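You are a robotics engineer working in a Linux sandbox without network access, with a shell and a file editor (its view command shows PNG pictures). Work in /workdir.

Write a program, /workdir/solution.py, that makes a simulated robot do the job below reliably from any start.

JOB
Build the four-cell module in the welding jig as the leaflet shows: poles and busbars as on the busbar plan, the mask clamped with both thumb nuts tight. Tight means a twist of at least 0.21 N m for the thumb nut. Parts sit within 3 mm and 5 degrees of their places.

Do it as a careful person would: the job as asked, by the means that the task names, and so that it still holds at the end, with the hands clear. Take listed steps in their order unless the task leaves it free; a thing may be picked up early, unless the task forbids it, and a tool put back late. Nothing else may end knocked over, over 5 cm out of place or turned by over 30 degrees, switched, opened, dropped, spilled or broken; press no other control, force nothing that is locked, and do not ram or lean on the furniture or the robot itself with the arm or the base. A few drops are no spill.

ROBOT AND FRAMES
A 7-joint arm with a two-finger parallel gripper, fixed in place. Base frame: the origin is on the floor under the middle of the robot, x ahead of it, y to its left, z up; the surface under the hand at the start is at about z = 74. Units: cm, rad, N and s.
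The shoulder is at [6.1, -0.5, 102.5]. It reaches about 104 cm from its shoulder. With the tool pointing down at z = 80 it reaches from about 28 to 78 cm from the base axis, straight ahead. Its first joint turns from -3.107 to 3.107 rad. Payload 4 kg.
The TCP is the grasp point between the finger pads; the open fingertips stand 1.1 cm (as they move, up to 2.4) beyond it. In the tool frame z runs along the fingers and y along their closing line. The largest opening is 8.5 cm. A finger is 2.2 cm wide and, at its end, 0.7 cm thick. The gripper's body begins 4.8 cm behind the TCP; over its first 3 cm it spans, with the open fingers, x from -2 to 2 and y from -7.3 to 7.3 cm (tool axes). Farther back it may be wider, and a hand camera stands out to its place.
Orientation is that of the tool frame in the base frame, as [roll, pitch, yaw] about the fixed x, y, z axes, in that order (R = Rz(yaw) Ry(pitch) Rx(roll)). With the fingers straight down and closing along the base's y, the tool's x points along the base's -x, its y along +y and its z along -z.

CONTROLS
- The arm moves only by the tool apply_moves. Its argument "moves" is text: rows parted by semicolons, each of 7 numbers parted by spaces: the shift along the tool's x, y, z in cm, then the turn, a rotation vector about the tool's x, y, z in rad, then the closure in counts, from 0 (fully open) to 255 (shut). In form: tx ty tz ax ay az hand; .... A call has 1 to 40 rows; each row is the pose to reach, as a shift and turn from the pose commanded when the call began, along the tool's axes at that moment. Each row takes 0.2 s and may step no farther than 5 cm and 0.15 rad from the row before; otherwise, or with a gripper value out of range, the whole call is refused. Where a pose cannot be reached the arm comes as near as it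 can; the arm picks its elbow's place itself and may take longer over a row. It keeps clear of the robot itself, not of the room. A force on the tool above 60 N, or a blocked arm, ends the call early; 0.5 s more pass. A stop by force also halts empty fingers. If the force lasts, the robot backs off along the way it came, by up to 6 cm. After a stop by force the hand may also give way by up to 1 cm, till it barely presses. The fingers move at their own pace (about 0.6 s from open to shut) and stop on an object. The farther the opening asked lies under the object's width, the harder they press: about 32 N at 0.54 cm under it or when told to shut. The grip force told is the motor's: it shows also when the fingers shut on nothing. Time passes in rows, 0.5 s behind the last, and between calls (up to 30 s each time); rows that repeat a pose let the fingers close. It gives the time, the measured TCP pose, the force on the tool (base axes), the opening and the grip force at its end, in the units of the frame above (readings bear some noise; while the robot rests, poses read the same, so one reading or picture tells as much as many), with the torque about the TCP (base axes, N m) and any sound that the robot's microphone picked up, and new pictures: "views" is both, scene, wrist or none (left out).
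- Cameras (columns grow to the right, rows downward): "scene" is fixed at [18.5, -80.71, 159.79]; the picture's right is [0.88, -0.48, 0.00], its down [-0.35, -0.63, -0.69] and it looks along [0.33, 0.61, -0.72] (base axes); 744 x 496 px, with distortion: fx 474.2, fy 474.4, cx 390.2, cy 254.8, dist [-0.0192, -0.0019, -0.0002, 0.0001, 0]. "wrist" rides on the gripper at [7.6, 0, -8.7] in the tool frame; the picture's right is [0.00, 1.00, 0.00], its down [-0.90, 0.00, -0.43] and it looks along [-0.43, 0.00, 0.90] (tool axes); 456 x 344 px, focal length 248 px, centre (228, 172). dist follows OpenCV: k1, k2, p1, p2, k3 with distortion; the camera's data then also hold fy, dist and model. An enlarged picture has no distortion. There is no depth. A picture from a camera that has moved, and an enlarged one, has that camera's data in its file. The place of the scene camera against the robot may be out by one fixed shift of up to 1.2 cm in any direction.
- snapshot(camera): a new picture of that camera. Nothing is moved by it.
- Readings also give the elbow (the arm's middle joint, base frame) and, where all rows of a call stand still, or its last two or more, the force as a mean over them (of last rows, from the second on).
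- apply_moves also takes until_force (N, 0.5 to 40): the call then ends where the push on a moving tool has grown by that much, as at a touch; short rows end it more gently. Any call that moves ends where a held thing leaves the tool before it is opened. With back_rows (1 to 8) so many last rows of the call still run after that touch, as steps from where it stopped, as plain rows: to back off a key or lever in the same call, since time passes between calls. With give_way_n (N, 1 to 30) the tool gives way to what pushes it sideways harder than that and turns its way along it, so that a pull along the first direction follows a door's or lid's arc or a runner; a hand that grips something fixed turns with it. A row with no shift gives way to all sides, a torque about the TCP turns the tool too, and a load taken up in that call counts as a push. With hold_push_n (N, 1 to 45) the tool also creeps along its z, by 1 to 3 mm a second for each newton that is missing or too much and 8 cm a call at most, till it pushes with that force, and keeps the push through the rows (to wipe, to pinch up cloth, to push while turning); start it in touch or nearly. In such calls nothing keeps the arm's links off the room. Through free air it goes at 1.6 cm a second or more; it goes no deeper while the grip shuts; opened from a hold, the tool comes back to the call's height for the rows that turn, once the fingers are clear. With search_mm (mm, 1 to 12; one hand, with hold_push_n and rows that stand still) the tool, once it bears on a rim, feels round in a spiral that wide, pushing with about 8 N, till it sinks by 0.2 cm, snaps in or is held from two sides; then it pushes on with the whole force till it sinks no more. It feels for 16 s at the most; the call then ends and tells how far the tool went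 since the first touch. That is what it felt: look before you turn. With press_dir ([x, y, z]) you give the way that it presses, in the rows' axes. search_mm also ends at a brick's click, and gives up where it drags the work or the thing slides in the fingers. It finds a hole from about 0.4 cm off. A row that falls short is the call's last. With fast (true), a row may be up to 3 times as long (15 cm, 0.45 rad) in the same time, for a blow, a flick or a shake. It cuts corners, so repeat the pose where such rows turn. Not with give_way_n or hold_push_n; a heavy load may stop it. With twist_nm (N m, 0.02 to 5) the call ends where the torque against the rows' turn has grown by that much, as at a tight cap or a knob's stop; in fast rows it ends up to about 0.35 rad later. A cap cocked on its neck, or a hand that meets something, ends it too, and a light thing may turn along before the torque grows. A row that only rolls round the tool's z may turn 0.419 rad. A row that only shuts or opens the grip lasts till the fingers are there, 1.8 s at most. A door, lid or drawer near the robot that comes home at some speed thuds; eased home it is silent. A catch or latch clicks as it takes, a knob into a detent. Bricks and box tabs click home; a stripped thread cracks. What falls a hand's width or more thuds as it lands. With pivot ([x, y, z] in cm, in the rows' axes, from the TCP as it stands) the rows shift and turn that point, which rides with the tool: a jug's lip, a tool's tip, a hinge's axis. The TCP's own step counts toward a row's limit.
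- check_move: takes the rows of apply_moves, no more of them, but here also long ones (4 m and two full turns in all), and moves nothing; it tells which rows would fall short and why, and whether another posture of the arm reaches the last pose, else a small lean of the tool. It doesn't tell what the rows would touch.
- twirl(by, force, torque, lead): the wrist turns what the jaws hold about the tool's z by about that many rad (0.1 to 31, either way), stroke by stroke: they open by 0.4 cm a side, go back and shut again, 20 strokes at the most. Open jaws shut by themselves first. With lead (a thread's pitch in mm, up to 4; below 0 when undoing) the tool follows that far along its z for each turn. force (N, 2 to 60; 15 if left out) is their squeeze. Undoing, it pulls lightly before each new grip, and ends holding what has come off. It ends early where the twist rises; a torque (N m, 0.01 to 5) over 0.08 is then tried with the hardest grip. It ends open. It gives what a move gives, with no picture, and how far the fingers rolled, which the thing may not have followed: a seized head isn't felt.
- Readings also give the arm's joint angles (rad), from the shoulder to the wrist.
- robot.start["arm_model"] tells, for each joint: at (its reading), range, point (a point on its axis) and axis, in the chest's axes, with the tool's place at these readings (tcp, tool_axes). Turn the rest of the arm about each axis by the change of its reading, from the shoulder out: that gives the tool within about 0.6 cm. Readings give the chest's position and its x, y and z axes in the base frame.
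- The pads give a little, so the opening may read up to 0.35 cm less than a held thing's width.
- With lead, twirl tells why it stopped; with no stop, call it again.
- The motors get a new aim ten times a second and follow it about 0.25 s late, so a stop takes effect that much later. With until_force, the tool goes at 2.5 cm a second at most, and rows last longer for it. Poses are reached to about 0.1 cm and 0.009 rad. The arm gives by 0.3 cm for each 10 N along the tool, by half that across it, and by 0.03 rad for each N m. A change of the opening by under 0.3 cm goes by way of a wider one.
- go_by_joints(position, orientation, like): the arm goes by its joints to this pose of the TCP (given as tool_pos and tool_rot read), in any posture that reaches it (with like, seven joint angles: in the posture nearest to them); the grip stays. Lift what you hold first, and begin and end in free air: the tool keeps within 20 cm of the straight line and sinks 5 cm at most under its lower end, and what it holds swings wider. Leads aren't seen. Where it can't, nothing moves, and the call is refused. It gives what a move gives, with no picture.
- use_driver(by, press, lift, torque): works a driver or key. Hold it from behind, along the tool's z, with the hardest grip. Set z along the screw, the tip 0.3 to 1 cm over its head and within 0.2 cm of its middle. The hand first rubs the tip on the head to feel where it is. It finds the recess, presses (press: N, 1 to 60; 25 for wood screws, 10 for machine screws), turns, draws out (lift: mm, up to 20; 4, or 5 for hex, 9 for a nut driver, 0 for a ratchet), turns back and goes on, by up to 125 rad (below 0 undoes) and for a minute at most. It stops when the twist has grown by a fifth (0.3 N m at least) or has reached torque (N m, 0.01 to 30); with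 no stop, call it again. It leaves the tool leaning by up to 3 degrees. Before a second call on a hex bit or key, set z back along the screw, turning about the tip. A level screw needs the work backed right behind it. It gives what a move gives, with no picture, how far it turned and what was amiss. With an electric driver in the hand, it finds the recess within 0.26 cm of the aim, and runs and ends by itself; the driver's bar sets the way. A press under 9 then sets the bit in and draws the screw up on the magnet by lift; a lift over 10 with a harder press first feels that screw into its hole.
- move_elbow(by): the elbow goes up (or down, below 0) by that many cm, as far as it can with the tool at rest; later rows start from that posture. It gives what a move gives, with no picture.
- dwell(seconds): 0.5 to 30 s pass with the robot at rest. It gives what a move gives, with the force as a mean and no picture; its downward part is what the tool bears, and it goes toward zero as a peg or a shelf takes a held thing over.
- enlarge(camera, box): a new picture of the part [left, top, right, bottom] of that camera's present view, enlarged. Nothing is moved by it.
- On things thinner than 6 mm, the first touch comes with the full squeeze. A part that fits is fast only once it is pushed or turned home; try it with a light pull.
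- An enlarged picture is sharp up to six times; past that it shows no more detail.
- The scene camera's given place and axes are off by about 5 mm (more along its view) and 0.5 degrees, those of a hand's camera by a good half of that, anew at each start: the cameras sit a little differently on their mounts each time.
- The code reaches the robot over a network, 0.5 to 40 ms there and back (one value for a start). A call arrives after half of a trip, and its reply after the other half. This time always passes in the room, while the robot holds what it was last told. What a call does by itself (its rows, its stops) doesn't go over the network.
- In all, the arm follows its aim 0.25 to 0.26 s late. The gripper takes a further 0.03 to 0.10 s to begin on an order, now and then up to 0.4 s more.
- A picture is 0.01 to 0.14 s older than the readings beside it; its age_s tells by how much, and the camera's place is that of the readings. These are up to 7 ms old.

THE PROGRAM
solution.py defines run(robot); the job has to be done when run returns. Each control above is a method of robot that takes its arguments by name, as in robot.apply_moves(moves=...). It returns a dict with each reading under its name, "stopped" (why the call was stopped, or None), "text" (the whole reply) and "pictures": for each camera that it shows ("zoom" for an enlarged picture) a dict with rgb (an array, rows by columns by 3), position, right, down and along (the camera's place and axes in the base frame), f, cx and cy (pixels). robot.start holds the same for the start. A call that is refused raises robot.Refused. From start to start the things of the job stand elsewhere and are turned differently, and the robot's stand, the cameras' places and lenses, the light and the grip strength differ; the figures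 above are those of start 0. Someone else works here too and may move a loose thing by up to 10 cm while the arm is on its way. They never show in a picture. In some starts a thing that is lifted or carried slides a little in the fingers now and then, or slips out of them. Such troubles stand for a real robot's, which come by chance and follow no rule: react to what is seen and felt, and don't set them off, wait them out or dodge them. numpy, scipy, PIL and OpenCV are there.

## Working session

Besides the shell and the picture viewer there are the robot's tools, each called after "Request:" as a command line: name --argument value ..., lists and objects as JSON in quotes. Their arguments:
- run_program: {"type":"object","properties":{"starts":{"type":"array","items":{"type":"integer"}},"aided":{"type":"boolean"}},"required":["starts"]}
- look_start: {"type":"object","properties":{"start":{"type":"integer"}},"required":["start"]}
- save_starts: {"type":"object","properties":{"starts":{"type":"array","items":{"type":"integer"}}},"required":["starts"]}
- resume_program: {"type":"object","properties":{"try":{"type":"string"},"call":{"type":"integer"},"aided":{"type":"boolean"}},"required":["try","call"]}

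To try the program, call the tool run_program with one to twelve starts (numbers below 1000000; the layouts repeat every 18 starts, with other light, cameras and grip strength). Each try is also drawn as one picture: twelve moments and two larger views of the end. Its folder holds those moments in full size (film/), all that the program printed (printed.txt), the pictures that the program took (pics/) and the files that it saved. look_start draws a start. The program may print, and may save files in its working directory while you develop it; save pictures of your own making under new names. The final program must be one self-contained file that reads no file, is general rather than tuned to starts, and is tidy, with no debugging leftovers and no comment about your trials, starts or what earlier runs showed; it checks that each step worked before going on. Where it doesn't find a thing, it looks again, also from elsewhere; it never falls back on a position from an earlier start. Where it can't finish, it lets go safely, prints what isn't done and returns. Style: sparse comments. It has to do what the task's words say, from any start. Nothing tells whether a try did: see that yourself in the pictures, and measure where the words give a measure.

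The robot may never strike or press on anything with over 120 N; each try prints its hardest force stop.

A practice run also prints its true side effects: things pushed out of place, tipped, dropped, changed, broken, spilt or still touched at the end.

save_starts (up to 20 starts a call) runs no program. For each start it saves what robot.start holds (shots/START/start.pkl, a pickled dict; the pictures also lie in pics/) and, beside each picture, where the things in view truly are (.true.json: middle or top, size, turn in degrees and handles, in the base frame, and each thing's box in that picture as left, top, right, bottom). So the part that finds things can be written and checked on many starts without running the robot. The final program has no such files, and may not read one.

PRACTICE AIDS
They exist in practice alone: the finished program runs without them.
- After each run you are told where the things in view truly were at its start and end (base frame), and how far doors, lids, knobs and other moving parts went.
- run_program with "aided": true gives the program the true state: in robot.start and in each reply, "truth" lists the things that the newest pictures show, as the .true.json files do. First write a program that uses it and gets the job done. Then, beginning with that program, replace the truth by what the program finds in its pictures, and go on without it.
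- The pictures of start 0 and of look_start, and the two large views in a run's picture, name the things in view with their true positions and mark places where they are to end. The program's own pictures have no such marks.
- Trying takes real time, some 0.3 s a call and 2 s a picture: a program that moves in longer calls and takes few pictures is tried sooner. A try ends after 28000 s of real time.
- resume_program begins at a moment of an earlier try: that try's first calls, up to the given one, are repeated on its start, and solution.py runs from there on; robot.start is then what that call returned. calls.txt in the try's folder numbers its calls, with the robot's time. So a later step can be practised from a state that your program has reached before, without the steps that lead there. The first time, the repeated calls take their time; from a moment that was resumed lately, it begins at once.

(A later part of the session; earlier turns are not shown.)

```bash
cd /workdir/dev; cat a_base.py b_arm.py
```

```text
"""Builds the four-cell module in the welding jig. Units: cm, rad, N."""
import collections
import functools
import itertools

import cv2
import numpy as np
from scipy.spatial.transform import Rotation

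PI = np.pi
EX, EY, EZ = np.eye(3)


class Trouble(Exception):
    """A step did not work out; `place` is where things may have changed."""

    def __init__(self, message, place=None):
        super().__init__(message)
        self.place = place


# ---------------------------------------------------------------- geometry

def unit(v):
    v = np.asarray(v, float)
    return v / np.maximum(np.linalg.norm(v, axis=-1, keepdims=True), 1e-12)


def wrap(angle):
    return (angle + PI) % (2 * PI) - PI


def rot(vector):
    return cv2.Rodrigues(np.asarray(vector, float))[0]


def rotvec(matrix):
    return Rotation.from_matrix(matrix).as_rotvec()


def pose(position=(0, 0, 0), rotation=None):
    T = np.eye(4)
    T[:3, 3] = position
    if rotation is not None:
        T[:3, :3] = rotation
    return T


def inv(T):
    return pose(-T[:3, :3].T @ T[:3, 3], T[:3, :3].T)


def apply(T, points):
    return np.asarray(points, float) @ T[:3, :3].T + T[:3, 3]


def shifted(T, shift):
    return pose(T[:3, 3] + shift, T[:3, :3])


def turned(T, vector, about):
    R = rot(vector)
    return pose(about + R @ (T[:3, 3] - about), R @ T[:3, :3])


def gap(A, B):
    """Distance and angle between two poses."""
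    cosine = (np.trace(A[:3, :3].T @ B[:3, :3]) - 1) / 2
    return np.linalg.norm(A[:3, 3] - B[:3, 3]), np.arccos(np.clip(cosine, -1, 1))


def blend(A, B, share):
    R = rot(share * rotvec(B[:3, :3] @ A[:3, :3].T)) @ A[:3, :3]
    return pose(A[:3, 3] + share * (B[:3, 3] - A[:3, 3]), R)


def dense(path, step=1.0):
    """The poses of a path with others between them."""
    poses = [path[0]]
    for A, B in zip(path, path[1:]):
        distance, angle = gap(A, B)
        count = int(max(distance, angle * 12) / step) + 1
        poses += [blend(A, B, (i + 1) / count) for i in range(count)]
    return np.array(poses)


def backed(T, distance):
    return shifted(T, -distance * T[:3, 2])


def lean(T):
    """The angle between a tool pose and straight down."""
    return np.arccos(np.clip(-T[..., 2, 2], -1, 1))


def axes(z, y):
    z = unit(z)
    y = unit(y - np.dot(y, z) * z)
    return np.column_stack([np.cross(y, z), y, z])


def heading(angle):
    return np.array([np.cos(angle), np.sin(angle), 0.0])


def aligning(a, b):
    """The smallest turn that takes direction a to direction b."""
    axis = np.cross(a, b)
    return unit(axis) * np.arctan2(np.linalg.norm(axis), np.dot(a, b))


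# ---------------------------------------------------------------- the arm

MAX_OPENING = 8.5
CAMERA_MOUNT = pose([7.64, 0, -8.64], axes([-0.4305, 0, 0.9026], np.array([-0.9026, 0, -0.4305])))


def closure(opening):
    return int(round(np.interp(opening, [0, 0.81, 1.87, 3.53, 5.23, 6.85, 8.51], [255, 230, 200, 150, 100, 50, 0])))


def tip_reach(opening):
    """How far the fingertips stand beyond the TCP."""
    return np.sqrt(5.715 ** 2 - (opening / 2 - 0.5) ** 2) - 3.25


class Arm:
    """Moves to poses given in the base frame and keeps track of the commanded pose."""

    def __init__(self, robot):
        self.robot = robot
        self.reply = robot.start
        self.aim = self.measured()
        self.grip, self.trail = closure(self.width), []
        model = robot.start["arm_model"]
        points = np.array(model["point"])
        self.shoulder = np.array(robot.start["chest position"]) + points[1] * [1, 0, 1]
        self.upper = np.linalg.norm(points[3] - points[1])
        self.fore = np.linalg.norm(points[5] - points[3])
        self.hand = np.linalg.norm(np.array(model["tcp"]) - points[5])

    @property
    def width(self):
        return self.reply["width"]

    @property
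    def force(self):
        return np.array(self.reply["ft_force"])

    def measured(self):
        return pose(self.reply["tool_pos"], Rotation.from_euler("xyz", self.reply["tool_rot"]).as_matrix())

    def forearm(self, position, z):
        """Shoulder-to-wrist distance and the forearm's direction, with the elbow up."""
        span = position - self.hand * z - self.shoulder
        length = np.linalg.norm(span)
        along = span / length
        up = unit(EZ - along[2] * along)
        cosine = np.clip((self.fore ** 2 + length ** 2 - self.upper ** 2) / (2 * self.fore * length), -1, 1)
        return length, along * cosine - up * np.sqrt(1 - cosine ** 2)

    def spin(self, T):
        """About the last joint's angle at this pose."""
        z = T[:3, 2]
        hinge = unit(np.cross(z, self.forearm(T[:3, 3], z)[1]))
        return -np.arctan2(np.cross(hinge, T[:3, 1]) @ z, hinge @ T[:3, 1])

    def with_spin(self, position, z, spin):
        hinge = unit(np.cross(z, self.forearm(position, z)[1]))
        return pose(position, axes(z, rot(-spin * z) @ hinge))

    def reaches(self, T, margin=0.0):
        position, z = T[:3, 3], T[:3, 2]
        length, forearm = self.forearm(position, z)
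        bend = np.arccos(np.clip(forearm @ z, -1, 1))
        wrist = (position - self.hand * z - self.shoulder) * [1, 1, 0]
        camera = apply(T, CAMERA_MOUNT[:3, 3])
        return bool(25.5 + margin < length < self.upper + self.fore - 0.7 - margin and 0.4 + 0.07 * margin < bend < 1.95
                    and np.linalg.norm(wrist) > 15 + 1.5 * margin
                    and unit(np.cross(z, forearm)) @ unit(np.cross(wrist, EZ)) > 0.12 * margin
                    and min(np.linalg.norm((p - self.shoulder)[:2]) for p in (position, camera)) > 17)

    def allows(self, T, margin=0.0):
        return self.reaches(T, margin) and abs(self.spin(T)) < 2.85

    def outward(self, position):
        return unit((position - self.shoulder) * [1, 1, 0])

    def present_spin(self):
        joint = self.reply["joint angles"][6]
        return joint + wrap(self.spin(self.aim) - joint)

    def twisted(self):
        """Whether the shoulder or the wrist has swung over to its other side, where the joints soon run out."""
        _, shoulder, upper, _, fore, wrist, _ = self.reply["joint angles"]
        return abs(upper) > (0.8 if shoulder < 0 else 2.0) or abs(fore) > 2.0 or wrist < 0

    def untwist(self, position):
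        """Goes by the joints to the usual posture: elbow up, tool straight down."""
        out = self.outward(position)
        angles = Rotation.from_matrix(self.with_spin(position, -EZ, 0)[:3, :3]).as_euler("xyz")
        self.call("go_by_joints", position=position.tolist(), orientation=angles.tolist(),
                  like=[float(np.arctan2(out[1], out[0])), 0.25, 0, 1.4, 0, 1.5, 0])
        self.aim = self.measured()

    def call(self, control, **arguments):
        try:
            self.reply = getattr(self.robot, control)(**arguments)
        except self.robot.Refused as refusal:
            raise Trouble("a call was refused (%s)" % refusal)
        return self.reply

    def send(self, poses, grips=None, **options):
        """One call of rows. Returns whether it ran to its end."""
        start, rows = self.aim, []
        for T, grip in zip(poses, grips or [self.grip] * len(poses)):
            step = inv(start) @ T
            rows.append("%.4f %.4f %.4f %.5f %.5f %.5f %d" % (*step[:3, 3], *rotvec(step[:3, :3]), grip))
            self.grip = grip
        self.call("apply_moves", moves="; ".join(rows), **options)
        fine = not self.reply["stopped"] and "out of reach" not in self.reply["text"]
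        if fine and gap(self.measured(), poses[-1])[0] > 0.4:
            self.rest(1.0)
        now = self.measured()
        distance, angle = gap(now, poses[-1])
        if not fine or distance > 1.0 or angle > 0.06:
            self.aim = now
            self.trail = [start] + poses[:int(np.argmin([gap(now, T)[0] for T in poses]))]
            return False
        self.aim = poses[-1] if np.linalg.norm(self.force) > 5 else blend(poses[-1], now, 0.15)
        return True

    def follow(self, path, speed=3.5, **options):
        """Runs along a dense list of poses, easing in and out; speed is in cm a row."""
        poses = [self.aim] + list(path)
        lengths = [max(d / speed, a / min(0.135, speed * 0.06), 1e-6)
                   for d, a in (gap(A, B) for A, B in zip(poses, poses[1:]))]
        marks = np.r_[0, np.cumsum(lengths)]
        count = int(np.ceil(marks[-1] + (2 if speed > 1 and marks[-1] > 0.3 else 0)))
        pace = np.minimum(np.minimum(np.arange(1, count + 1), np.arange(count, 0, -1)) / 3, 1)
        if speed <= 1:
            pace[:] = 1
        rows = []
        for mark in np.cumsum(pace) / pace.sum() * marks[-1]:
            i = min(np.searchsorted(marks, mark, side="right"), len(lengths)) - 1
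            rows.append(blend(poses[i], poses[i + 1], (mark - marks[i]) / lengths[i]))
        return all(self.send(rows[i:i + 40], **options) for i in range(0, len(rows), 40))

    def arc(self, A, B, spin_a, spin_b, bow=(0, 0)):
        """Poses from A to B round the shoulder, the last joint turning evenly; bow bends them outward and up."""
        a, b = A[:3, 3] - self.shoulder, B[:3, 3] - self.shoulder
        ends = np.array([[np.hypot(v[0], v[1]), np.arctan2(v[1], v[0]), v[2]] for v in (a, b)])
        za, zb = (rot(-end[1] * EZ) @ T[:3, 2] for end, T in zip(ends, (A, B)))
        count = int(max(np.linalg.norm(a - b) / 3, abs(spin_a - spin_b) / 0.15, np.linalg.norm(za - zb) / 0.1)) + 1
        path = []
        for share in np.arange(1, count + 1) / count:
            bend = np.sin(PI * share) ** 0.7 * np.array([bow[0], 0, bow[1]])
            radius, angle, height = ends[0] + share * (ends[1] - ends[0]) + bend
            z = rot(angle * EZ) @ unit(za + share * (zb - za))
            path.append(self.with_spin(self.shoulder + radius * heading(angle) + height * EZ, z,
                                       spin_a + share * (spin_b - spin_a)))
        return path

    def set_opening(self, opening):
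        self.send([self.aim] * 3, [closure(opening)] * 3)

    def twirl(self, angle, torque, pitch):
        """Turns what is between the fingers along its thread. Returns how far, and whether the torque was met."""
        reply = self.call("twirl", by=float(angle), force=15, torque=torque, lead=float(np.copysign(10 * pitch, angle)))
        self.aim, self.grip = self.measured(), closure(self.width)
        return abs(reply["fingers rolled"]), "torque asked" in (reply["stopped"] or "")

    def rest(self, seconds=0.5):
        """Stands still; returns the mean force on the tool."""
        return np.array(self.call("dwell", seconds=seconds)["mean force"])
```

```bash
cd /workdir/dev; cat c_vision.py d_shapes.py
```

```text
# ---------------------------------------------------------------- pictures and shapes

class View:
    """One wrist picture. `fix` is the camera's true pose against the one it reports."""

    fix = np.eye(4)
    gain = np.ones(3)

    def __init__(self, picture, opening):
        self.rgb = picture["rgb"]
        self.f = picture["f"]
        self.centre = np.array([picture["cx"], picture["cy"]]) - 0.5
        self.size = np.array(self.rgb.shape[1::-1])
        self.reported = pose(picture["position"], axes(picture["along"], np.array(picture["down"])))
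        self.tool = self.reported @ inv(CAMERA_MOUNT)
        self.opening = opening
        self.cache = {}

    @property
    def pose(self):
        return self.reported @ View.fix

    @property
    def eye(self):
        return self.pose[:3, 3]

    def project(self, points):
        local = apply(inv(self.pose), points)
        depth = np.maximum(local[..., 2], 1e-3)
        return local[..., :2] / depth[..., None] * self.f + self.centre, depth

    def rays(self, pixels):
        flat = (np.asarray(pixels, float) - self.centre) / self.f
        return unit(np.concatenate([flat, np.ones_like(flat[..., :1])], -1)) @ self.pose[:3, :3].T

    def on_level(self, pixels, height):
        rays = self.rays(pixels)
        return self.eye + rays * ((height - self.eye[2]) / np.minimum(rays[..., 2], -1e-3))[..., None]

    def inside(self, pixels, border=2):
        return np.all((pixels >= border) & (pixels <= self.size - 1 - border), axis=-1)

    def smooth(self):
        if "smooth" not in self.cache:
            self.cache["smooth"] = cv2.GaussianBlur(16 * np.sqrt(self.rgb.astype(np.float32) + 4), (0, 0), 0.7)
        return self.cache["smooth"]


def sample(image, pixels):
    """Bilinear values of an image at an array of pixel positions."""
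    flat = pixels.reshape(-1, 2).astype(np.float32)
    padded = np.zeros((-(-max(len(flat), 1) // 256) * 256, 2), np.float32)
    padded[:len(flat)] = flat
    values = cv2.remap(image, padded.reshape(-1, 256, 2), None, cv2.INTER_LINEAR, borderMode=cv2.BORDER_REPLICATE)
    return values.reshape((-1,) + image.shape[2:])[:len(flat)].reshape(pixels.shape[:-1] + image.shape[2:])


class Shape:
    """A thing's edges, its solid blocks and its coloured faces, in its own frame."""

    def __init__(self, name, step=0.4):
        self.name, self.step = name, step
        self.rows, self.blocks, self.spots = [], [], []

    def add(self, points, tangents, a, b, radius, weight, side=0):
        count = len(points)
        columns = [np.broadcast_to(v, (count, 3)) for v in (points, tangents, a, b)]
        self.rows.append(np.hstack(columns + [np.tile([radius, weight, side], (count, 1))]))

    def spread(self, p, q, margin):
        p, q = np.asarray(p, float), np.asarray(q, float)
        length = np.linalg.norm(q - p)
        count = max(1, int(length / self.step + 0.37))
        marks = margin + (np.arange(count) + 0.5) / count * (length - 2 * margin)
        return p + marks[:, None] * unit(q - p), unit(q - p)

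    def line(self, p, q, a, b=None, radius=0.0, weight=1.0):
        """An edge between faces with normals a and b, or a painted line on face a."""
        self.add(*self.spread(p, q, radius), a, a if b is None else b, radius, weight)

    def ring(self, centre, radius, normal=EZ, wall=0, count=12, weight=1.0):
        """A circle on a face: the rim of a boss (wall 1), of a hole (-1) or a painted one."""
        out = np.array([heading(2 * PI * (i + 0.5) / count) for i in range(count)])
        self.add(centre + radius * out, np.cross(EZ, out), normal, wall * out if wall else normal, 0, weight)

    def sides(self, p, q, radius, weight=1.0):
        """The two outlines of a round bar."""
        for side in (1, -1):
            self.add(*self.spread(p, q, 0), EZ, EZ, radius, weight, side)

    def block(self, low, high, round_=False):
        low, high = np.minimum(low, high), np.maximum(low, high)
        self.blocks.append(np.r_[(low + high) / 2, (high - low) / 2, round_])

    def box(self, low, high, radius=0.0, weight=1.0, bottom=True):
        self.block(low, high)
        corners = np.sort([low, high], axis=0)
        for k, i, j in itertools.product(range(3), (0, 1), (0, 1)):
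            m, n = (k + 1) % 3, (k + 2) % 3
            p = corners[0].copy()
            p[m], p[n] = corners[i, m], corners[j, n]
            q = p.copy()
            q[k] = corners[1, k]
            a, b = np.eye(3)[m] * (2 * i - 1), np.eye(3)[n] * (2 * j - 1)
            if bottom or min(a[2], b[2]) > -1:
                self.line(p, q, a, b, radius, weight)

    def rod(self, x, y, low, high, radius, weight=1.0, cap=1.0):
        self.block([x - radius, y - radius, low], [x + radius, y + radius, high], True)
        if weight:
            self.sides([x, y, low], [x, y, high], radius, weight)
        if cap:
            self.ring(np.array([x, y, high]), radius, EZ, 1, weight=cap)

    def paint(self, colour, low, high, normal, step=0.6):
        ranges = [a + (np.arange(n) + 0.5) / n * (b - a)
                  for a, b in zip(low, high) for n in [max(1, round(abs(b - a) / step))]]
        points = np.array(list(itertools.product(*ranges)))
        self.spots.append(np.hstack([points, np.tile(np.r_[normal, colour], (len(points), 1))]))

    def done(self):
        self.rows = np.vstack(self.rows) if self.rows else np.zeros((0, 15))
        self.spots = np.vstack(self.spots) if self.spots else np.zeros((0, 7))
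        self.blocks = np.array(self.blocks)
        self.halves = self.blocks[:, 3:6] * (1 - self.blocks[:, 6:] * [0.18, 0.18, 0])
        self.low = (self.blocks[:, :3] - self.blocks[:, 3:6]).min(0)
        self.high = (self.blocks[:, :3] + self.blocks[:, 3:6]).max(0)
        self.middle = (self.low + self.high) / 2
        self.radius = np.linalg.norm(self.high - self.low) / 2
        return self


class Body:
    """A shape at a pose: in the base frame, or in the tool frame while it is held."""

    def __init__(self, shape, T, held=False):
        self.shape, self.T, self.held = shape, T, held
        self.score = 0.0

    def seen_from(self, view):
        return view.tool @ self.T if self.held else self.T

    @property
    def middle(self):
        return apply(self.T, self.shape.middle)


def clearance(shape, poses, bodies, cap=3.0):
    """For each pose of the shape, its gap to the nearest of the bodies (below zero where they overlap)."""
    poses = np.reshape(poses, (-1, 4, 4))
    result = np.full(len(poses), float(cap))
    halves = shape.halves
    middles = poses[:, :3, :3] @ shape.middle + poses[:, :3, 3]
    for body in bodies:
        spans = np.linalg.norm(middles - body.middle, axis=1)
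        near = np.flatnonzero(spans < shape.radius + body.shape.radius + cap)
        if not len(near):
            continue
        local = inv(body.T) @ poses[near]
        centres = shape.blocks[:, :3] @ local[:, :3, :3].transpose(0, 2, 1) + local[:, None, :3, 3]
        extents = halves @ np.abs(local[:, :3, :3]).transpose(0, 2, 1)
        apart = centres[:, :, None] - body.shape.blocks[:, :3]
        gaps = (np.abs(apart) - extents[:, :, None] - body.shape.halves).max(3)
        p, i, k = np.nonzero(gaps < cap)
        R, t, a, b = local[p, :3, :3], apart[p, i, k], body.shape.halves[k], halves[i]
        Q = np.abs(R)
        faces = np.abs(np.einsum("ni,nij->nj", t, R)) - np.einsum("ni,nij->nj", a, Q) - b
        one, two = [1, 2, 0], [2, 0, 1]
        edges = (np.abs(t[:, two, None] * R[:, one] - t[:, one, None] * R[:, two])
                 - a[:, one, None] * Q[:, two] - a[:, two, None] * Q[:, one]
                 - b[:, None, one] * Q[:, :, two] - b[:, None, two] * Q[:, :, one])
        edges = np.where(Q < 0.999, edges / np.sqrt(np.maximum(1 - Q * Q, 1e-6)), -np.inf)
        np.minimum.at(result, near[p], np.maximum(gaps[p, i, k], np.maximum(faces.max(1), edges.max((1, 2)))))
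    return result


def lowest(shape, T):
    return np.min(apply(T, shape.blocks[:, :3])[:, 2] - shape.blocks[:, 3:6] @ np.abs(T[2, :3]))


def blocked(points, eye, shape, T, grow):
    """Which points the shape hides from the eye."""
    back = inv(T)
    start, end = apply(back, points), apply(back, eye)
    hidden = np.zeros(len(points), bool)
    way = end - start
    share = np.clip(np.sum((shape.middle - start) * way, 1) / np.sum(way * way, 1), 0, 1)
    near = np.linalg.norm(start + share[:, None] * way - shape.middle, axis=1) < shape.radius + abs(grow) * 2
    if not near.any():
        return hidden
    way = way[near]
    skip = (0.04 + 2.5 * max(grow, 0)) / np.linalg.norm(way, axis=1)[:, None]
    way = np.where(np.abs(way) < 1e-9, 1e-9, way)[:, None]
    start = start[near, None] - shape.blocks[:, :3]
    half = np.maximum(shape.blocks[:, 3:6] + grow, 1e-3)
    a, b = (-half - start) / way, (half - start) / way
    enter, leave = np.minimum(a, b).max(2), np.maximum(a, b).min(2)
    rods = shape.blocks[:, 6] > 0
    if rods.any():
        s, w = start[:, rods, :2], way[..., :2]
        ww = np.sum(w * w, 2)
        mid = -np.sum(s * w, 2) / ww
        spare = mid ** 2 - (np.sum(s * s, 2) - half[rods, 0] ** 2) / ww
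        chord = np.where(spare > 0, np.sqrt(np.abs(spare)), -1)
        enter[:, rods] = np.maximum(enter[:, rods], mid - chord)
        leave[:, rods] = np.minimum(leave[:, rods], mid + chord)
    hidden[near] = np.any(np.minimum(leave, 1) > np.maximum(enter, skip), axis=1)
    return hidden


def in_sight(points, view, others, own=None):
    """Which points lie in the picture and are hidden neither by the hand nor by the other bodies."""
    pixels, depth = view.project(points)
    clear = view.inside(pixels) & (depth > 2)
    screens = [(hand_shape(view.opening), view.tool, 0.05)]
    screens += [(body.shape, body.seen_from(view), -0.02 if body is own else 0.04) for body in others
                if body.shape not in (TABLE, WALL)]
    for shape, T, grow in screens:
        if clear.any():
            clear[clear] = ~blocked(points[clear], view.eye, shape, T, grow)
    return clear


def outline(shape, T, eye):
    """The shape's edge points as seen from the eye, in its own frame: points, tangents and weights."""
    rows = shape.rows
    points, tangents, a, b = rows[:, 0:3], rows[:, 3:6], rows[:, 6:9], rows[:, 9:12]
    radius, weight, side = rows[:, 12:13], rows[:, 13], rows[:, 14:15]
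    sight = unit(apply(inv(T), eye) - points)
    front_a, front_b = np.sum(a * sight, 1), np.sum(b * sight, 1)
    across = np.cross(tangents, sight)
    slant = np.linalg.norm(across, axis=1)
    across = unit(across)
    painted = np.sum(a * b, 1) > 0.99
    crease = (front_a > 0) & (front_b > 0) & ~painted
    out = np.where(crease[:, None], unit(a + b), across * np.sign(np.sum(across * (a + b), 1))[:, None])
    moved = np.where(side != 0, points + radius * side * across, points + radius * (out - a - b))
    shows = (side[:, 0] != 0) | (np.maximum(front_a, front_b) > 0.15)
    return moved, tangents, weight * shows * (slant > 0.2) * np.where(crease, 0.3, 1.0)


class Edges:
    """The steps in a picture that lie near a body's predicted edges."""

    def __init__(self, body, view, scene, reach):
        self.body, self.view = body, view
        T = body.seen_from(view)
        points, tangents, weight = outline(body.shape, T, view.eye)
        keep = weight > 0
        keep[keep] = in_sight(apply(T, points[keep]), view, [b for b in scene if b is not body] + [body], body)
        self.index = np.flatnonzero(keep)
        self.points, self.weight = points[keep], weight[keep]
        self.count = len(self.points)
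        if not self.count:
            return
        pixels, depth = view.project(apply(T, self.points))
        along = unit(view.project(apply(T, self.points + 0.01 * tangents[keep]))[0] - pixels)
        self.pixels, self.normal, self.scale = pixels, along[:, ::-1] * [1, -1], depth / view.f
        span = int(np.clip(reach / self.scale.min(), 2, 45)) + 2
        offsets = np.arange(-span, span + 1.0)
        grid = pixels[:, None] + offsets[:, None] * self.normal[:, None]
        profile = sum(sample(view.smooth(), grid + s * along[:, None]) for s in (-1.5, 0, 1.5)) / 3
        slope = np.linalg.norm(profile[:, 2:] - profile[:, :-2], axis=2) / 2
        left, mid, right = slope[:, :-2], slope[:, 1:-1], slope[:, 2:]
        place = offsets[2:-2] + 0.5 * (left - right) / np.minimum(left - 2 * mid + right, -1e-6)
        peak = (mid > left) & (mid >= right) & (mid > 2.0) & view.inside(grid[:, 2:-2], 1)
        peak &= np.abs(place) <= np.maximum(reach / self.scale, 2)[:, None]
        strength = np.where(peak, mid, 0)
        best = np.argsort(-strength, axis=1)[:, :4]
        self.strength, self.place = (np.take_along_axis(v, best, 1) for v in (strength, place))
        self.trust = np.sqrt(self.strength / (self.strength[:, :1] + 1e-6)) * np.minimum(self.strength / 6, 1)

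    def misses(self, tolerance):
        """World points, their distances (cm) from the likeliest steps, and how far these count."""
        world = apply(self.body.seen_from(self.view), self.points)
        moved = np.sum((self.view.project(world)[0] - self.pixels) * self.normal, 1)
        miss = (moved[:, None] - self.place) * self.scale[:, None]
        width = np.maximum(tolerance, 0.6 * self.scale)[:, None]
        liking = self.trust / (1 + (miss / width) ** 2)
        pick = np.argmax(liking, 1)[:, None]
        miss, liking = (np.take_along_axis(v, pick, 1)[:, 0] for v in (miss, liking))
        return world, miss, liking

    def pull(self, world):
        """Change of the miss for a shift of each world point."""
        camera = self.view.pose
        local = apply(inv(camera), world)
        tilt = -np.sum(self.normal * local[:, :2], 1) / local[:, 2]
        return np.column_stack([self.normal, tilt]) @ camera[:3, :3].T


FREE = np.array([2.0, 2.0, 2.0, 0.5, 0.5, 0.5])
LEVEL = np.array([2.0, 2.0, 0.05, 0.001, 0.001, 0.5])
RESTING = np.array([2.0, 2.0, 0.01, 0.001, 0.001, 0.5])
MOUNT = np.array([0.3, 0.3, 0.3, 0.006, 0.006, 0.006])


def offset(T, origin, about):
    return np.r_[apply(T, about) - apply(origin, about), rotvec(T[:3, :3] @ origin[:3, :3].T)]


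def fit(bodies, views, scene=(), reaches=(0.5, 0.25, 0.12), slack=FREE, anchors=None, calibrate=False):
    """Moves the bodies (and, to calibrate, the camera) till their edges lie on those in the pictures.

    `slack` is how far each of a pose's six numbers may be expected to lie from the anchor pose.
    Each body's score becomes the share of its edges that were found.
    """
    anchors = anchors or [body.T.copy() for body in bodies]
    size = 6 * len(bodies) + 6
    stiffness = np.r_[np.tile(slack, len(bodies)), MOUNT if calibrate else np.full(6, 1e-7)] ** -2.0
    found = []
    for reach in reaches:
        found = [(i, Edges(body, view, scene, reach)) for i, body in enumerate(bodies) for view in views]
        found = [(i, edges) for i, edges in found if edges.count]
        for tolerance in reach * np.array([0.7, 0.45, 0.3, 0.25]):
            drift = [offset(body.T, anchor, body.shape.middle) for body, anchor in zip(bodies, anchors)]
            drift.append(offset(View.fix, np.eye(4), np.zeros(3)) * calibrate)
            H, g = np.diag(stiffness), stiffness * np.concatenate(drift)
            for i, edges in found:
                world, miss, liking = edges.misses(tolerance)
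                pull, body, view = edges.pull(world), bodies[i], edges.view
                frame = view.tool[:3, :3] if body.held else np.eye(3)
                lever = world - apply(body.seen_from(view), body.shape.middle)
                J = np.zeros((edges.count, size))
                J[:, 6 * i:6 * i + 6] = np.hstack([pull @ frame, np.cross(lever, pull) @ frame])
                frame = view.reported[:3, :3]
                J[:, -6:] = -np.hstack([pull @ frame, np.cross(world - view.eye, pull) @ frame])
                weight = edges.weight * liking ** 2 / (0.06 ** 2 + edges.scale ** 2)
                H += J.T @ (J * weight[:, None])
                g += J.T @ (weight * miss)
            step = -np.linalg.solve(H, g).reshape(-1, 6)
            for body, change in zip(bodies, step):
                body.T = shifted(turned(body.T, change[3:], body.middle), change[:3])
            if calibrate:
                View.fix = pose(View.fix[:3, 3] + step[-1, :3], rot(step[-1, 3:]) @ View.fix[:3, :3])
    for i, body in enumerate(bodies):
        mine = [edges for j, edges in found if j == i]
        body.evidence = sum(edges.weight.sum() for edges in mine)
        body.score = sum(edges.weight @ edges.misses(0.06)[2] for edges in mine) / (body.evidence + 3)
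    return found



# ---------------------------------------------------------------- the things

GREEN, BLUE, RED, BLACK, CREAM, ORANGE, METAL, BRASS, COPPER, WHITE, HOLE, DARK, SHINY, EDGY, OPEN = range(15)
CELL_SEATS = (4.62, 1.54, -1.54, -4.62)
PLATE_SEATS = (7.22, -7.22)
SLOT_SEATS = (3.08, 0.0, -3.08)
POST_SEATS = (10.76, -10.76)
POLE_ROW = 1.6
WALL_TOP, STACK_TOP, BOSS_TOP, PIN_TOP, STUD_TOP = 4.44, 11.0, 11.4, 12.0, 14.95


@functools.cache
def gripper_shape(opening, whole):
    s = Shape("hand")
    tip, y = tip_reach(opening), opening / 2
    for k in (1, -1):
        s.block([-1.1, k * y, tip - 3.8], [1.1, k * (y + 0.7), tip])
        s.block([-0.8, k * y, tip - 3.8], [0.8, k * (y + 1.4), tip - 0.7])
        s.block([-1.6, k * (y + 0.2), tip - 7], [1.6, k * (y + 3.0), tip - 3.8])
    span = 6.3 + 0.14 * opening
    s.block([-2, -span, -9.6], [2, span, -4.8])
    if whole:
        s.block([-3.8, -4.2, -20], [3.8, 4.2, -7.8])
        s.block([-5.7, -1.6, -12.4], [-3.7, 1.6, -8.5])
        s.block([3.7, -1.5, -13.3], [9.8, 1.5, -8.2])
        s.block([0, -4.6, -17.3], [7.7, 4.6, -13.3])
        s.block([-4.8, -4.8, -36], [4.8, 4.8, -20])
    return s.done()


def hand_shape(opening, whole=False):
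    """The fingers and the palm; the whole hand also has the camera and the wrist."""
    return gripper_shape(round(float(opening), 1), whole)


def plain_shape(name, low, high):
    s = Shape(name)
    s.block(low, high)
    return s.done()


def jig_shape():
    s = Shape("jig", 0.5)
    s.box([-6.7, -13.4, -1.2], [5.0, 13.4, 0], 0.05, 0.5, bottom=False)
    s.paint(METAL, [-6, 10, 0], [4.5, 13, 0], EZ, 1.5)
    s.paint(METAL, [-6, -13, 0], [4.5, -10, 0], EZ, 1.5)
    s.paint(METAL, [-1.5, -7, 0], [1.5, 7, 0], EZ, 1.5)
    for x in (-6.34, -4.39):
        s.line([x, -6.16, 0], [x, 6.16, 0], EZ, weight=0.5)
    for y in (-6.16, 6.16):
        s.line([-6.34, y, 0], [-4.39, y, 0], EZ, weight=0.5)
    for k, y in enumerate(CELL_SEATS):
        s.paint(BLACK if k % 2 else RED, [-6.1, y - 1.3, 0], [-4.6, y + 1.3, 0], EZ)
    for k in (1, -1):
        s.block([k * 3.17, -9.43, 0], [k * 3.97, 9.43, WALL_TOP])
        s.block([-3.17, k * 8.49, 0], [3.17, k * 9.43, WALL_TOP])
        s.paint(CREAM, [k * 3.5, -9, WALL_TOP], [k * 3.5, 9, WALL_TOP], EZ, 1)
        s.paint(CREAM, [-3, k * 8.96, WALL_TOP], [3, k * 8.96, WALL_TOP], EZ, 1)
        s.line([k * 3.97, -9.43, WALL_TOP], [k * 3.97, 9.43, WALL_TOP], EZ, k * EX, 0.1)
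        s.line([-3.97, k * 9.43, WALL_TOP], [3.97, k * 9.43, WALL_TOP], EZ, k * EY, 0.1)
        s.line([-3.17, k * 8.49, WALL_TOP], [3.17, k * 8.49, WALL_TOP], EZ, -k * EY, 0.1)
        for m in (1, -1):
            s.line([k * 3.97, m * 9.43, 0], [k * 3.97, m * 9.43, WALL_TOP], k * EX, m * EY, 0.1)
            s.line([k * 3.17, m * 5.95, WALL_TOP], [k * 3.17, m * 8.49, WALL_TOP], EZ, -k * EX, 0.1)
            for near, far in ((0.22, 2.86), (3.3, 5.95)):
                s.block([k * 2.77, m * near, 0], [k * 3.17, m * far, WALL_TOP])
                s.line([k * 2.77, m * near, WALL_TOP], [k * 2.77, m * far, WALL_TOP], EZ, -k * EX, 0.08)
                s.line([k * 2.77, m * near, 0], [k * 2.77, m * near, WALL_TOP], -k * EX, -m * EY, 0.06, 0.5)
                s.line([k * 2.77, m * far, 0], [k * 2.77, m * far, WALL_TOP], -k * EX, m * EY, 0.06, 0.5)
        s.rod(0, k * POST_SEATS[0], 0, 12.5, 0.88, 0.7)
        s.rod(0, k * POST_SEATS[0], 12.5, STUD_TOP, 0.375)
    return s.done()


def rack_shape():
    s = Shape("rack", 1.0)
    s.box([-10.98, -11.48, -0.8], [10.98, 11.48, 0], 0.15, bottom=False)
    s.paint(METAL, [-10.5, -11, 0], [10.5, 11, 0], EZ, 2.5)
    pockets = [(-6, y, 1.42) for y in (-7.5, -2.5, 2.5, 7.5)] + [(6, y, 1.27) for y in (3.5, 8.5)]
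    for x, y, half in pockets + [(6, y, 0.2) for y in (-1.3, -5.1, -8.9)]:
        for k in (1, -1):
            s.box([x - 2.38, y + k * half, 0], [x + 2.38, y + k * (half + 0.5), 2.2], 0.05, 0.2, bottom=False)
    return s.done()


PEDESTALS = ((-4, 7.5), (-4, 0), (-4, -7.5), (-9, 7.5), (-9, 0))


def tray_shape():
    s = Shape("tray", 1.0)
    s.box([-13.48, -12.48, -0.8], [13.48, 12.48, 0], 0.15, bottom=False)
    s.paint(METAL, [-13, -12, 0], [13, 12, 0], EZ, 2.5)
    for x, y in PEDESTALS:
        s.block([x - 0.7, y - 1.8, 0], [x + 0.7, y + 1.8, 1.0])
    return s.done()


def sign_shape(name, width, height):
    """A board that leans back by 30 degrees: x runs up its face from the lower edge, z out of it."""
    s = Shape(name, 1.2)
    y = width / 2
    s.block([0, -y, -8], [height, y, 0])
    s.line([0, -y, 0], [0, y, 0], EZ, -EX)
    s.paint(WHITE, [0.6, -y, 0], [0.6, y, 0], EZ, 3)
    s.paint(GREEN, [-1.2, -y, 1.2], [-1.2, y, 1.2], EZ, 3)
    for k in (1, -1):
        s.line([0, k * y, 0], [height, k * y, 0], EZ, k * EY)
        s.paint(WHITE, [0, k * (y - 0.6), 0], [height, k * (y - 0.6), 0], EZ, 2)
        s.paint(GREEN, [-1, k * (y + 1.2), 0], [7, k * (y + 1.2), 0], EZ, 0.8)
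    return s.done()


def upright_shape(name, thickness, width, height, colour, radius):
    s = Shape(name)
    x, y = thickness / 2, width / 2
    s.box([-x, -y, 0], [x, y, height], radius)
    for k in (1, -1):
        s.paint(colour, [k * x, 0.2 - y, 0.2], [k * x, y - 0.2, height - 0.2], k * EX, 1.8)
        if thickness > 1:
            s.paint(colour, [0.2 - x, k * y, 0.2], [x - 0.2, k * y, height - 2], k * EY, 1.3)
            s.rod(0, k * POLE_ROW, height, BOSS_TOP, 0.54, 0, 0.5)
            s.rod(0, k * POLE_ROW, BOSS_TOP, PIN_TOP, 0.25, 0.5, 0)
    return s


def cell_shape():
    s = upright_shape("cell", 2.7, 5.4, STACK_TOP, BLUE, 0.17)
    s.line([-1.23, 0.48, STACK_TOP], [1.23, 0.48, STACK_TOP], EZ)
    s.paint(BLUE, [-1.1, -2.5, 0], [1.1, 2.5, 0], -EZ, 1.3)
    for k in (1, -1):
        s.paint(RED, [k * 0.9, 0.6, STACK_TOP], [k * 0.9, 2.5, STACK_TOP], EZ)
    s.paint(RED, [-0.7, 2.7, 9.7], [0.7, 2.7, 10.5], EY)
    return s.done()


def plate_shape():
    s = upright_shape("end plate", 2.4, 6.2, STACK_TOP, BLACK, 0.12)
    s.paint(BLACK, [-1, -2.9, 0], [1, 2.9, 0], -EZ, 1.3)
    s.paint(BLACK, [-1, -0.8, STACK_TOP], [1, 0.8, STACK_TOP], EZ, 0.9)
    for k, normal in itertools.product((1, -1), (EZ, EX, -EX)):
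        s.paint(BRASS, [0, k * POLE_ROW - 0.3, 11.35], [0, k * POLE_ROW + 0.3, 11.35], normal, 0.3)
    return s.done()


def separator_shape():
    s = upright_shape("separator", 0.3, 6.2, 9.8, CREAM, 0.03)
    s.paint(CREAM, [0, -3, 9.8], [0, 3, 9.8], EZ, 1.5)
    for k in (1, -1):
        s.paint(CREAM, [0, k * 3.1, 4.5], [0, k * 3.1, 9.6], k * EY, 1.7)
        # Seen edge-on between the fingers, only the short edges tell how far it has slid.
        for x, (z, normal) in itertools.product((-0.02, -0.01, 0, 0.01, 0.02), ((0, -EZ), (9.8, EZ))):
            s.line([x - 0.01, k * 3.1, z], [x + 0.01, k * 3.1, z], k * EY, normal)
    return s.done()


def pole_places():
    return [np.array([x, y, 0]) for x in CELL_SEATS + PLATE_SEATS for y in (POLE_ROW, -POLE_ROW)]


def cover_shape():
    s = Shape("cover")
    s.box([-8.4, -2.7, 0], [8.4, 2.7, 0.4], 0.02)
    for z, normal in ((0.4, EZ), (0, -EZ)):
        for place in pole_places():
            s.ring(place + z * EZ, 0.65, normal, -1, 8)
        s.paint(ORANGE, [-8.4, -0.6, z], [8.4, 0.6, z], normal, 0.8)
        for y in (-2.45, 2.45):
            s.paint(ORANGE, [-8.4, y, z], [8.4, y, z], normal, 1.5)
    return s.done()


def mask_shape():
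    s = Shape("mask")
    s.box([-12.2, -2.7, 1.3], [12.2, 2.7, 1.9], 0.02)
    s.block([-7.8, -2.15, 0], [7.8, 2.15, 1.3])
    for place in pole_places():
        s.ring(place + 1.9 * EZ, 0.4, EZ, -1, 8)
        s.paint(HOLE, place + 1.9 * EZ, place + 1.9 * EZ, EZ)
    for x in POST_SEATS:
        s.ring(np.array([x, 0, 1.9]), 0.43, EZ, -1, 10)
    for k in (1, -1):
        s.paint(METAL, [0, -0.8, 1.9], [k * 9.6, 0.8, 1.9], EZ, 1.6)
        s.paint(METAL, [k * 8.5, -2.7, 1.9], [k * 12.2, 2.7, 1.9], EZ, 2.4)
    return s.done()


def busbar_shape(name, length, span, colour, sleeve):
    s = Shape(name, 0.25)
    s.box([-length / 2, -0.9, 0], [length / 2, 0.9, 0.15], 0.02)
    s.block([-0.445, -0.9, 0.15], [0.445, 0.9, 1.1])
    for k in (1, -1):
        for z, normal in ((0.15, EZ), (0, -EZ)):
            s.ring(np.array([k * span, 0, z]), 0.36, normal, -1, 10)
            for y in (-0.62, 0.62):
                s.paint(colour, [k * 0.6, y, z], [k * length / 2, y, z], normal, 0.5)
        s.line([k * 0.445, -0.9, 1.13], [k * 0.445, 0.9, 1.13], EZ, k * EX, 0.44)
        s.paint(sleeve, [k * 0.445, -0.8, 0.3], [k * 0.445, 0.8, 0.8], k * EX, 0.4)
        arch = [(0.445, 0.15), (0.445, 0.69), (0.36, 0.95), (0.15, 1.11), (-0.15, 1.11), (-0.36, 0.95),
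                (-0.445, 0.69), (-0.445, 0.15)]
        for (x0, z0), (x1, z1) in zip(arch, arch[1:]):
            s.line([x0, k * 0.9, z0], [x1, k * 0.9, z1], k * EY, unit([z1 - z0, 0, x0 - x1]), weight=0.7)
    s.paint(sleeve, [-0.3, -0.8, 1.1], [0.3, 0.8, 1.1], EZ, 0.35)
    return s.done()


def nut_shape():
    """A knurled head on a narrow collar."""
    s = Shape("thumb nut", 0.25)
    s.rod(0, 0, 0.6, 1.68, 1.37, 1, 0)
    s.rod(0, 0, 0, 0.6, 0.89, 1, 0)
    s.ring(1.68 * EZ, 1.32, EZ, 1, 24)
    s.ring(0.6 * EZ, 1.36, -EZ, 1, 24)
    s.ring(0 * EZ, 0.89, -EZ, 1, 18)
    for z, normal in ((1.68, EZ), (0, -EZ)):
        s.ring(z * EZ, 0.42, normal, -1, 12)
    for out in (heading(k * PI / 4) for k in range(8)):
        for place, normal in ((0.9 * out + 1.68 * EZ, EZ), (0.66 * out, -EZ), (1.37 * out + 1.14 * EZ, out)):
            s.paint(BRASS, place, place, normal)
    return s.done()


TABLE, DOT = plain_shape("table", [-100, -120, -20], [100, 120, 0]), plain_shape("dot", [-0.01] * 3, [0.01] * 3)
WALL = plain_shape("wall", [-150, 0, -80], [150, 20, 150])
JIG, RACK, TRAY = jig_shape(), rack_shape(), tray_shape()
LEAFLET, PLAN = sign_shape("leaflet", 42, 30), sign_shape("plan", 30, 21.2)
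CELL, PLATE, SEPARATOR = cell_shape(), plate_shape(), separator_shape()
COVER, MASK, NUT = cover_shape(), mask_shape(), nut_shape()
LINK = busbar_shape("link busbar", 4.68, 1.54, SHINY, SHINY)
RED_BAR = busbar_shape("red end busbar", 4.15, 1.3, COPPER, RED)
BLACK_BAR = busbar_shape("black end busbar", 4.15, 1.3, COPPER, DARK)
BUSBARS = (RED_BAR, BLACK_BAR, LINK)
STOCK = {CELL: 4, PLATE: 2, COVER: 1, SEPARATOR: 3, MASK: 1, NUT: 2, RED_BAR: 1, BLACK_BAR: 1, LINK: 3}
```

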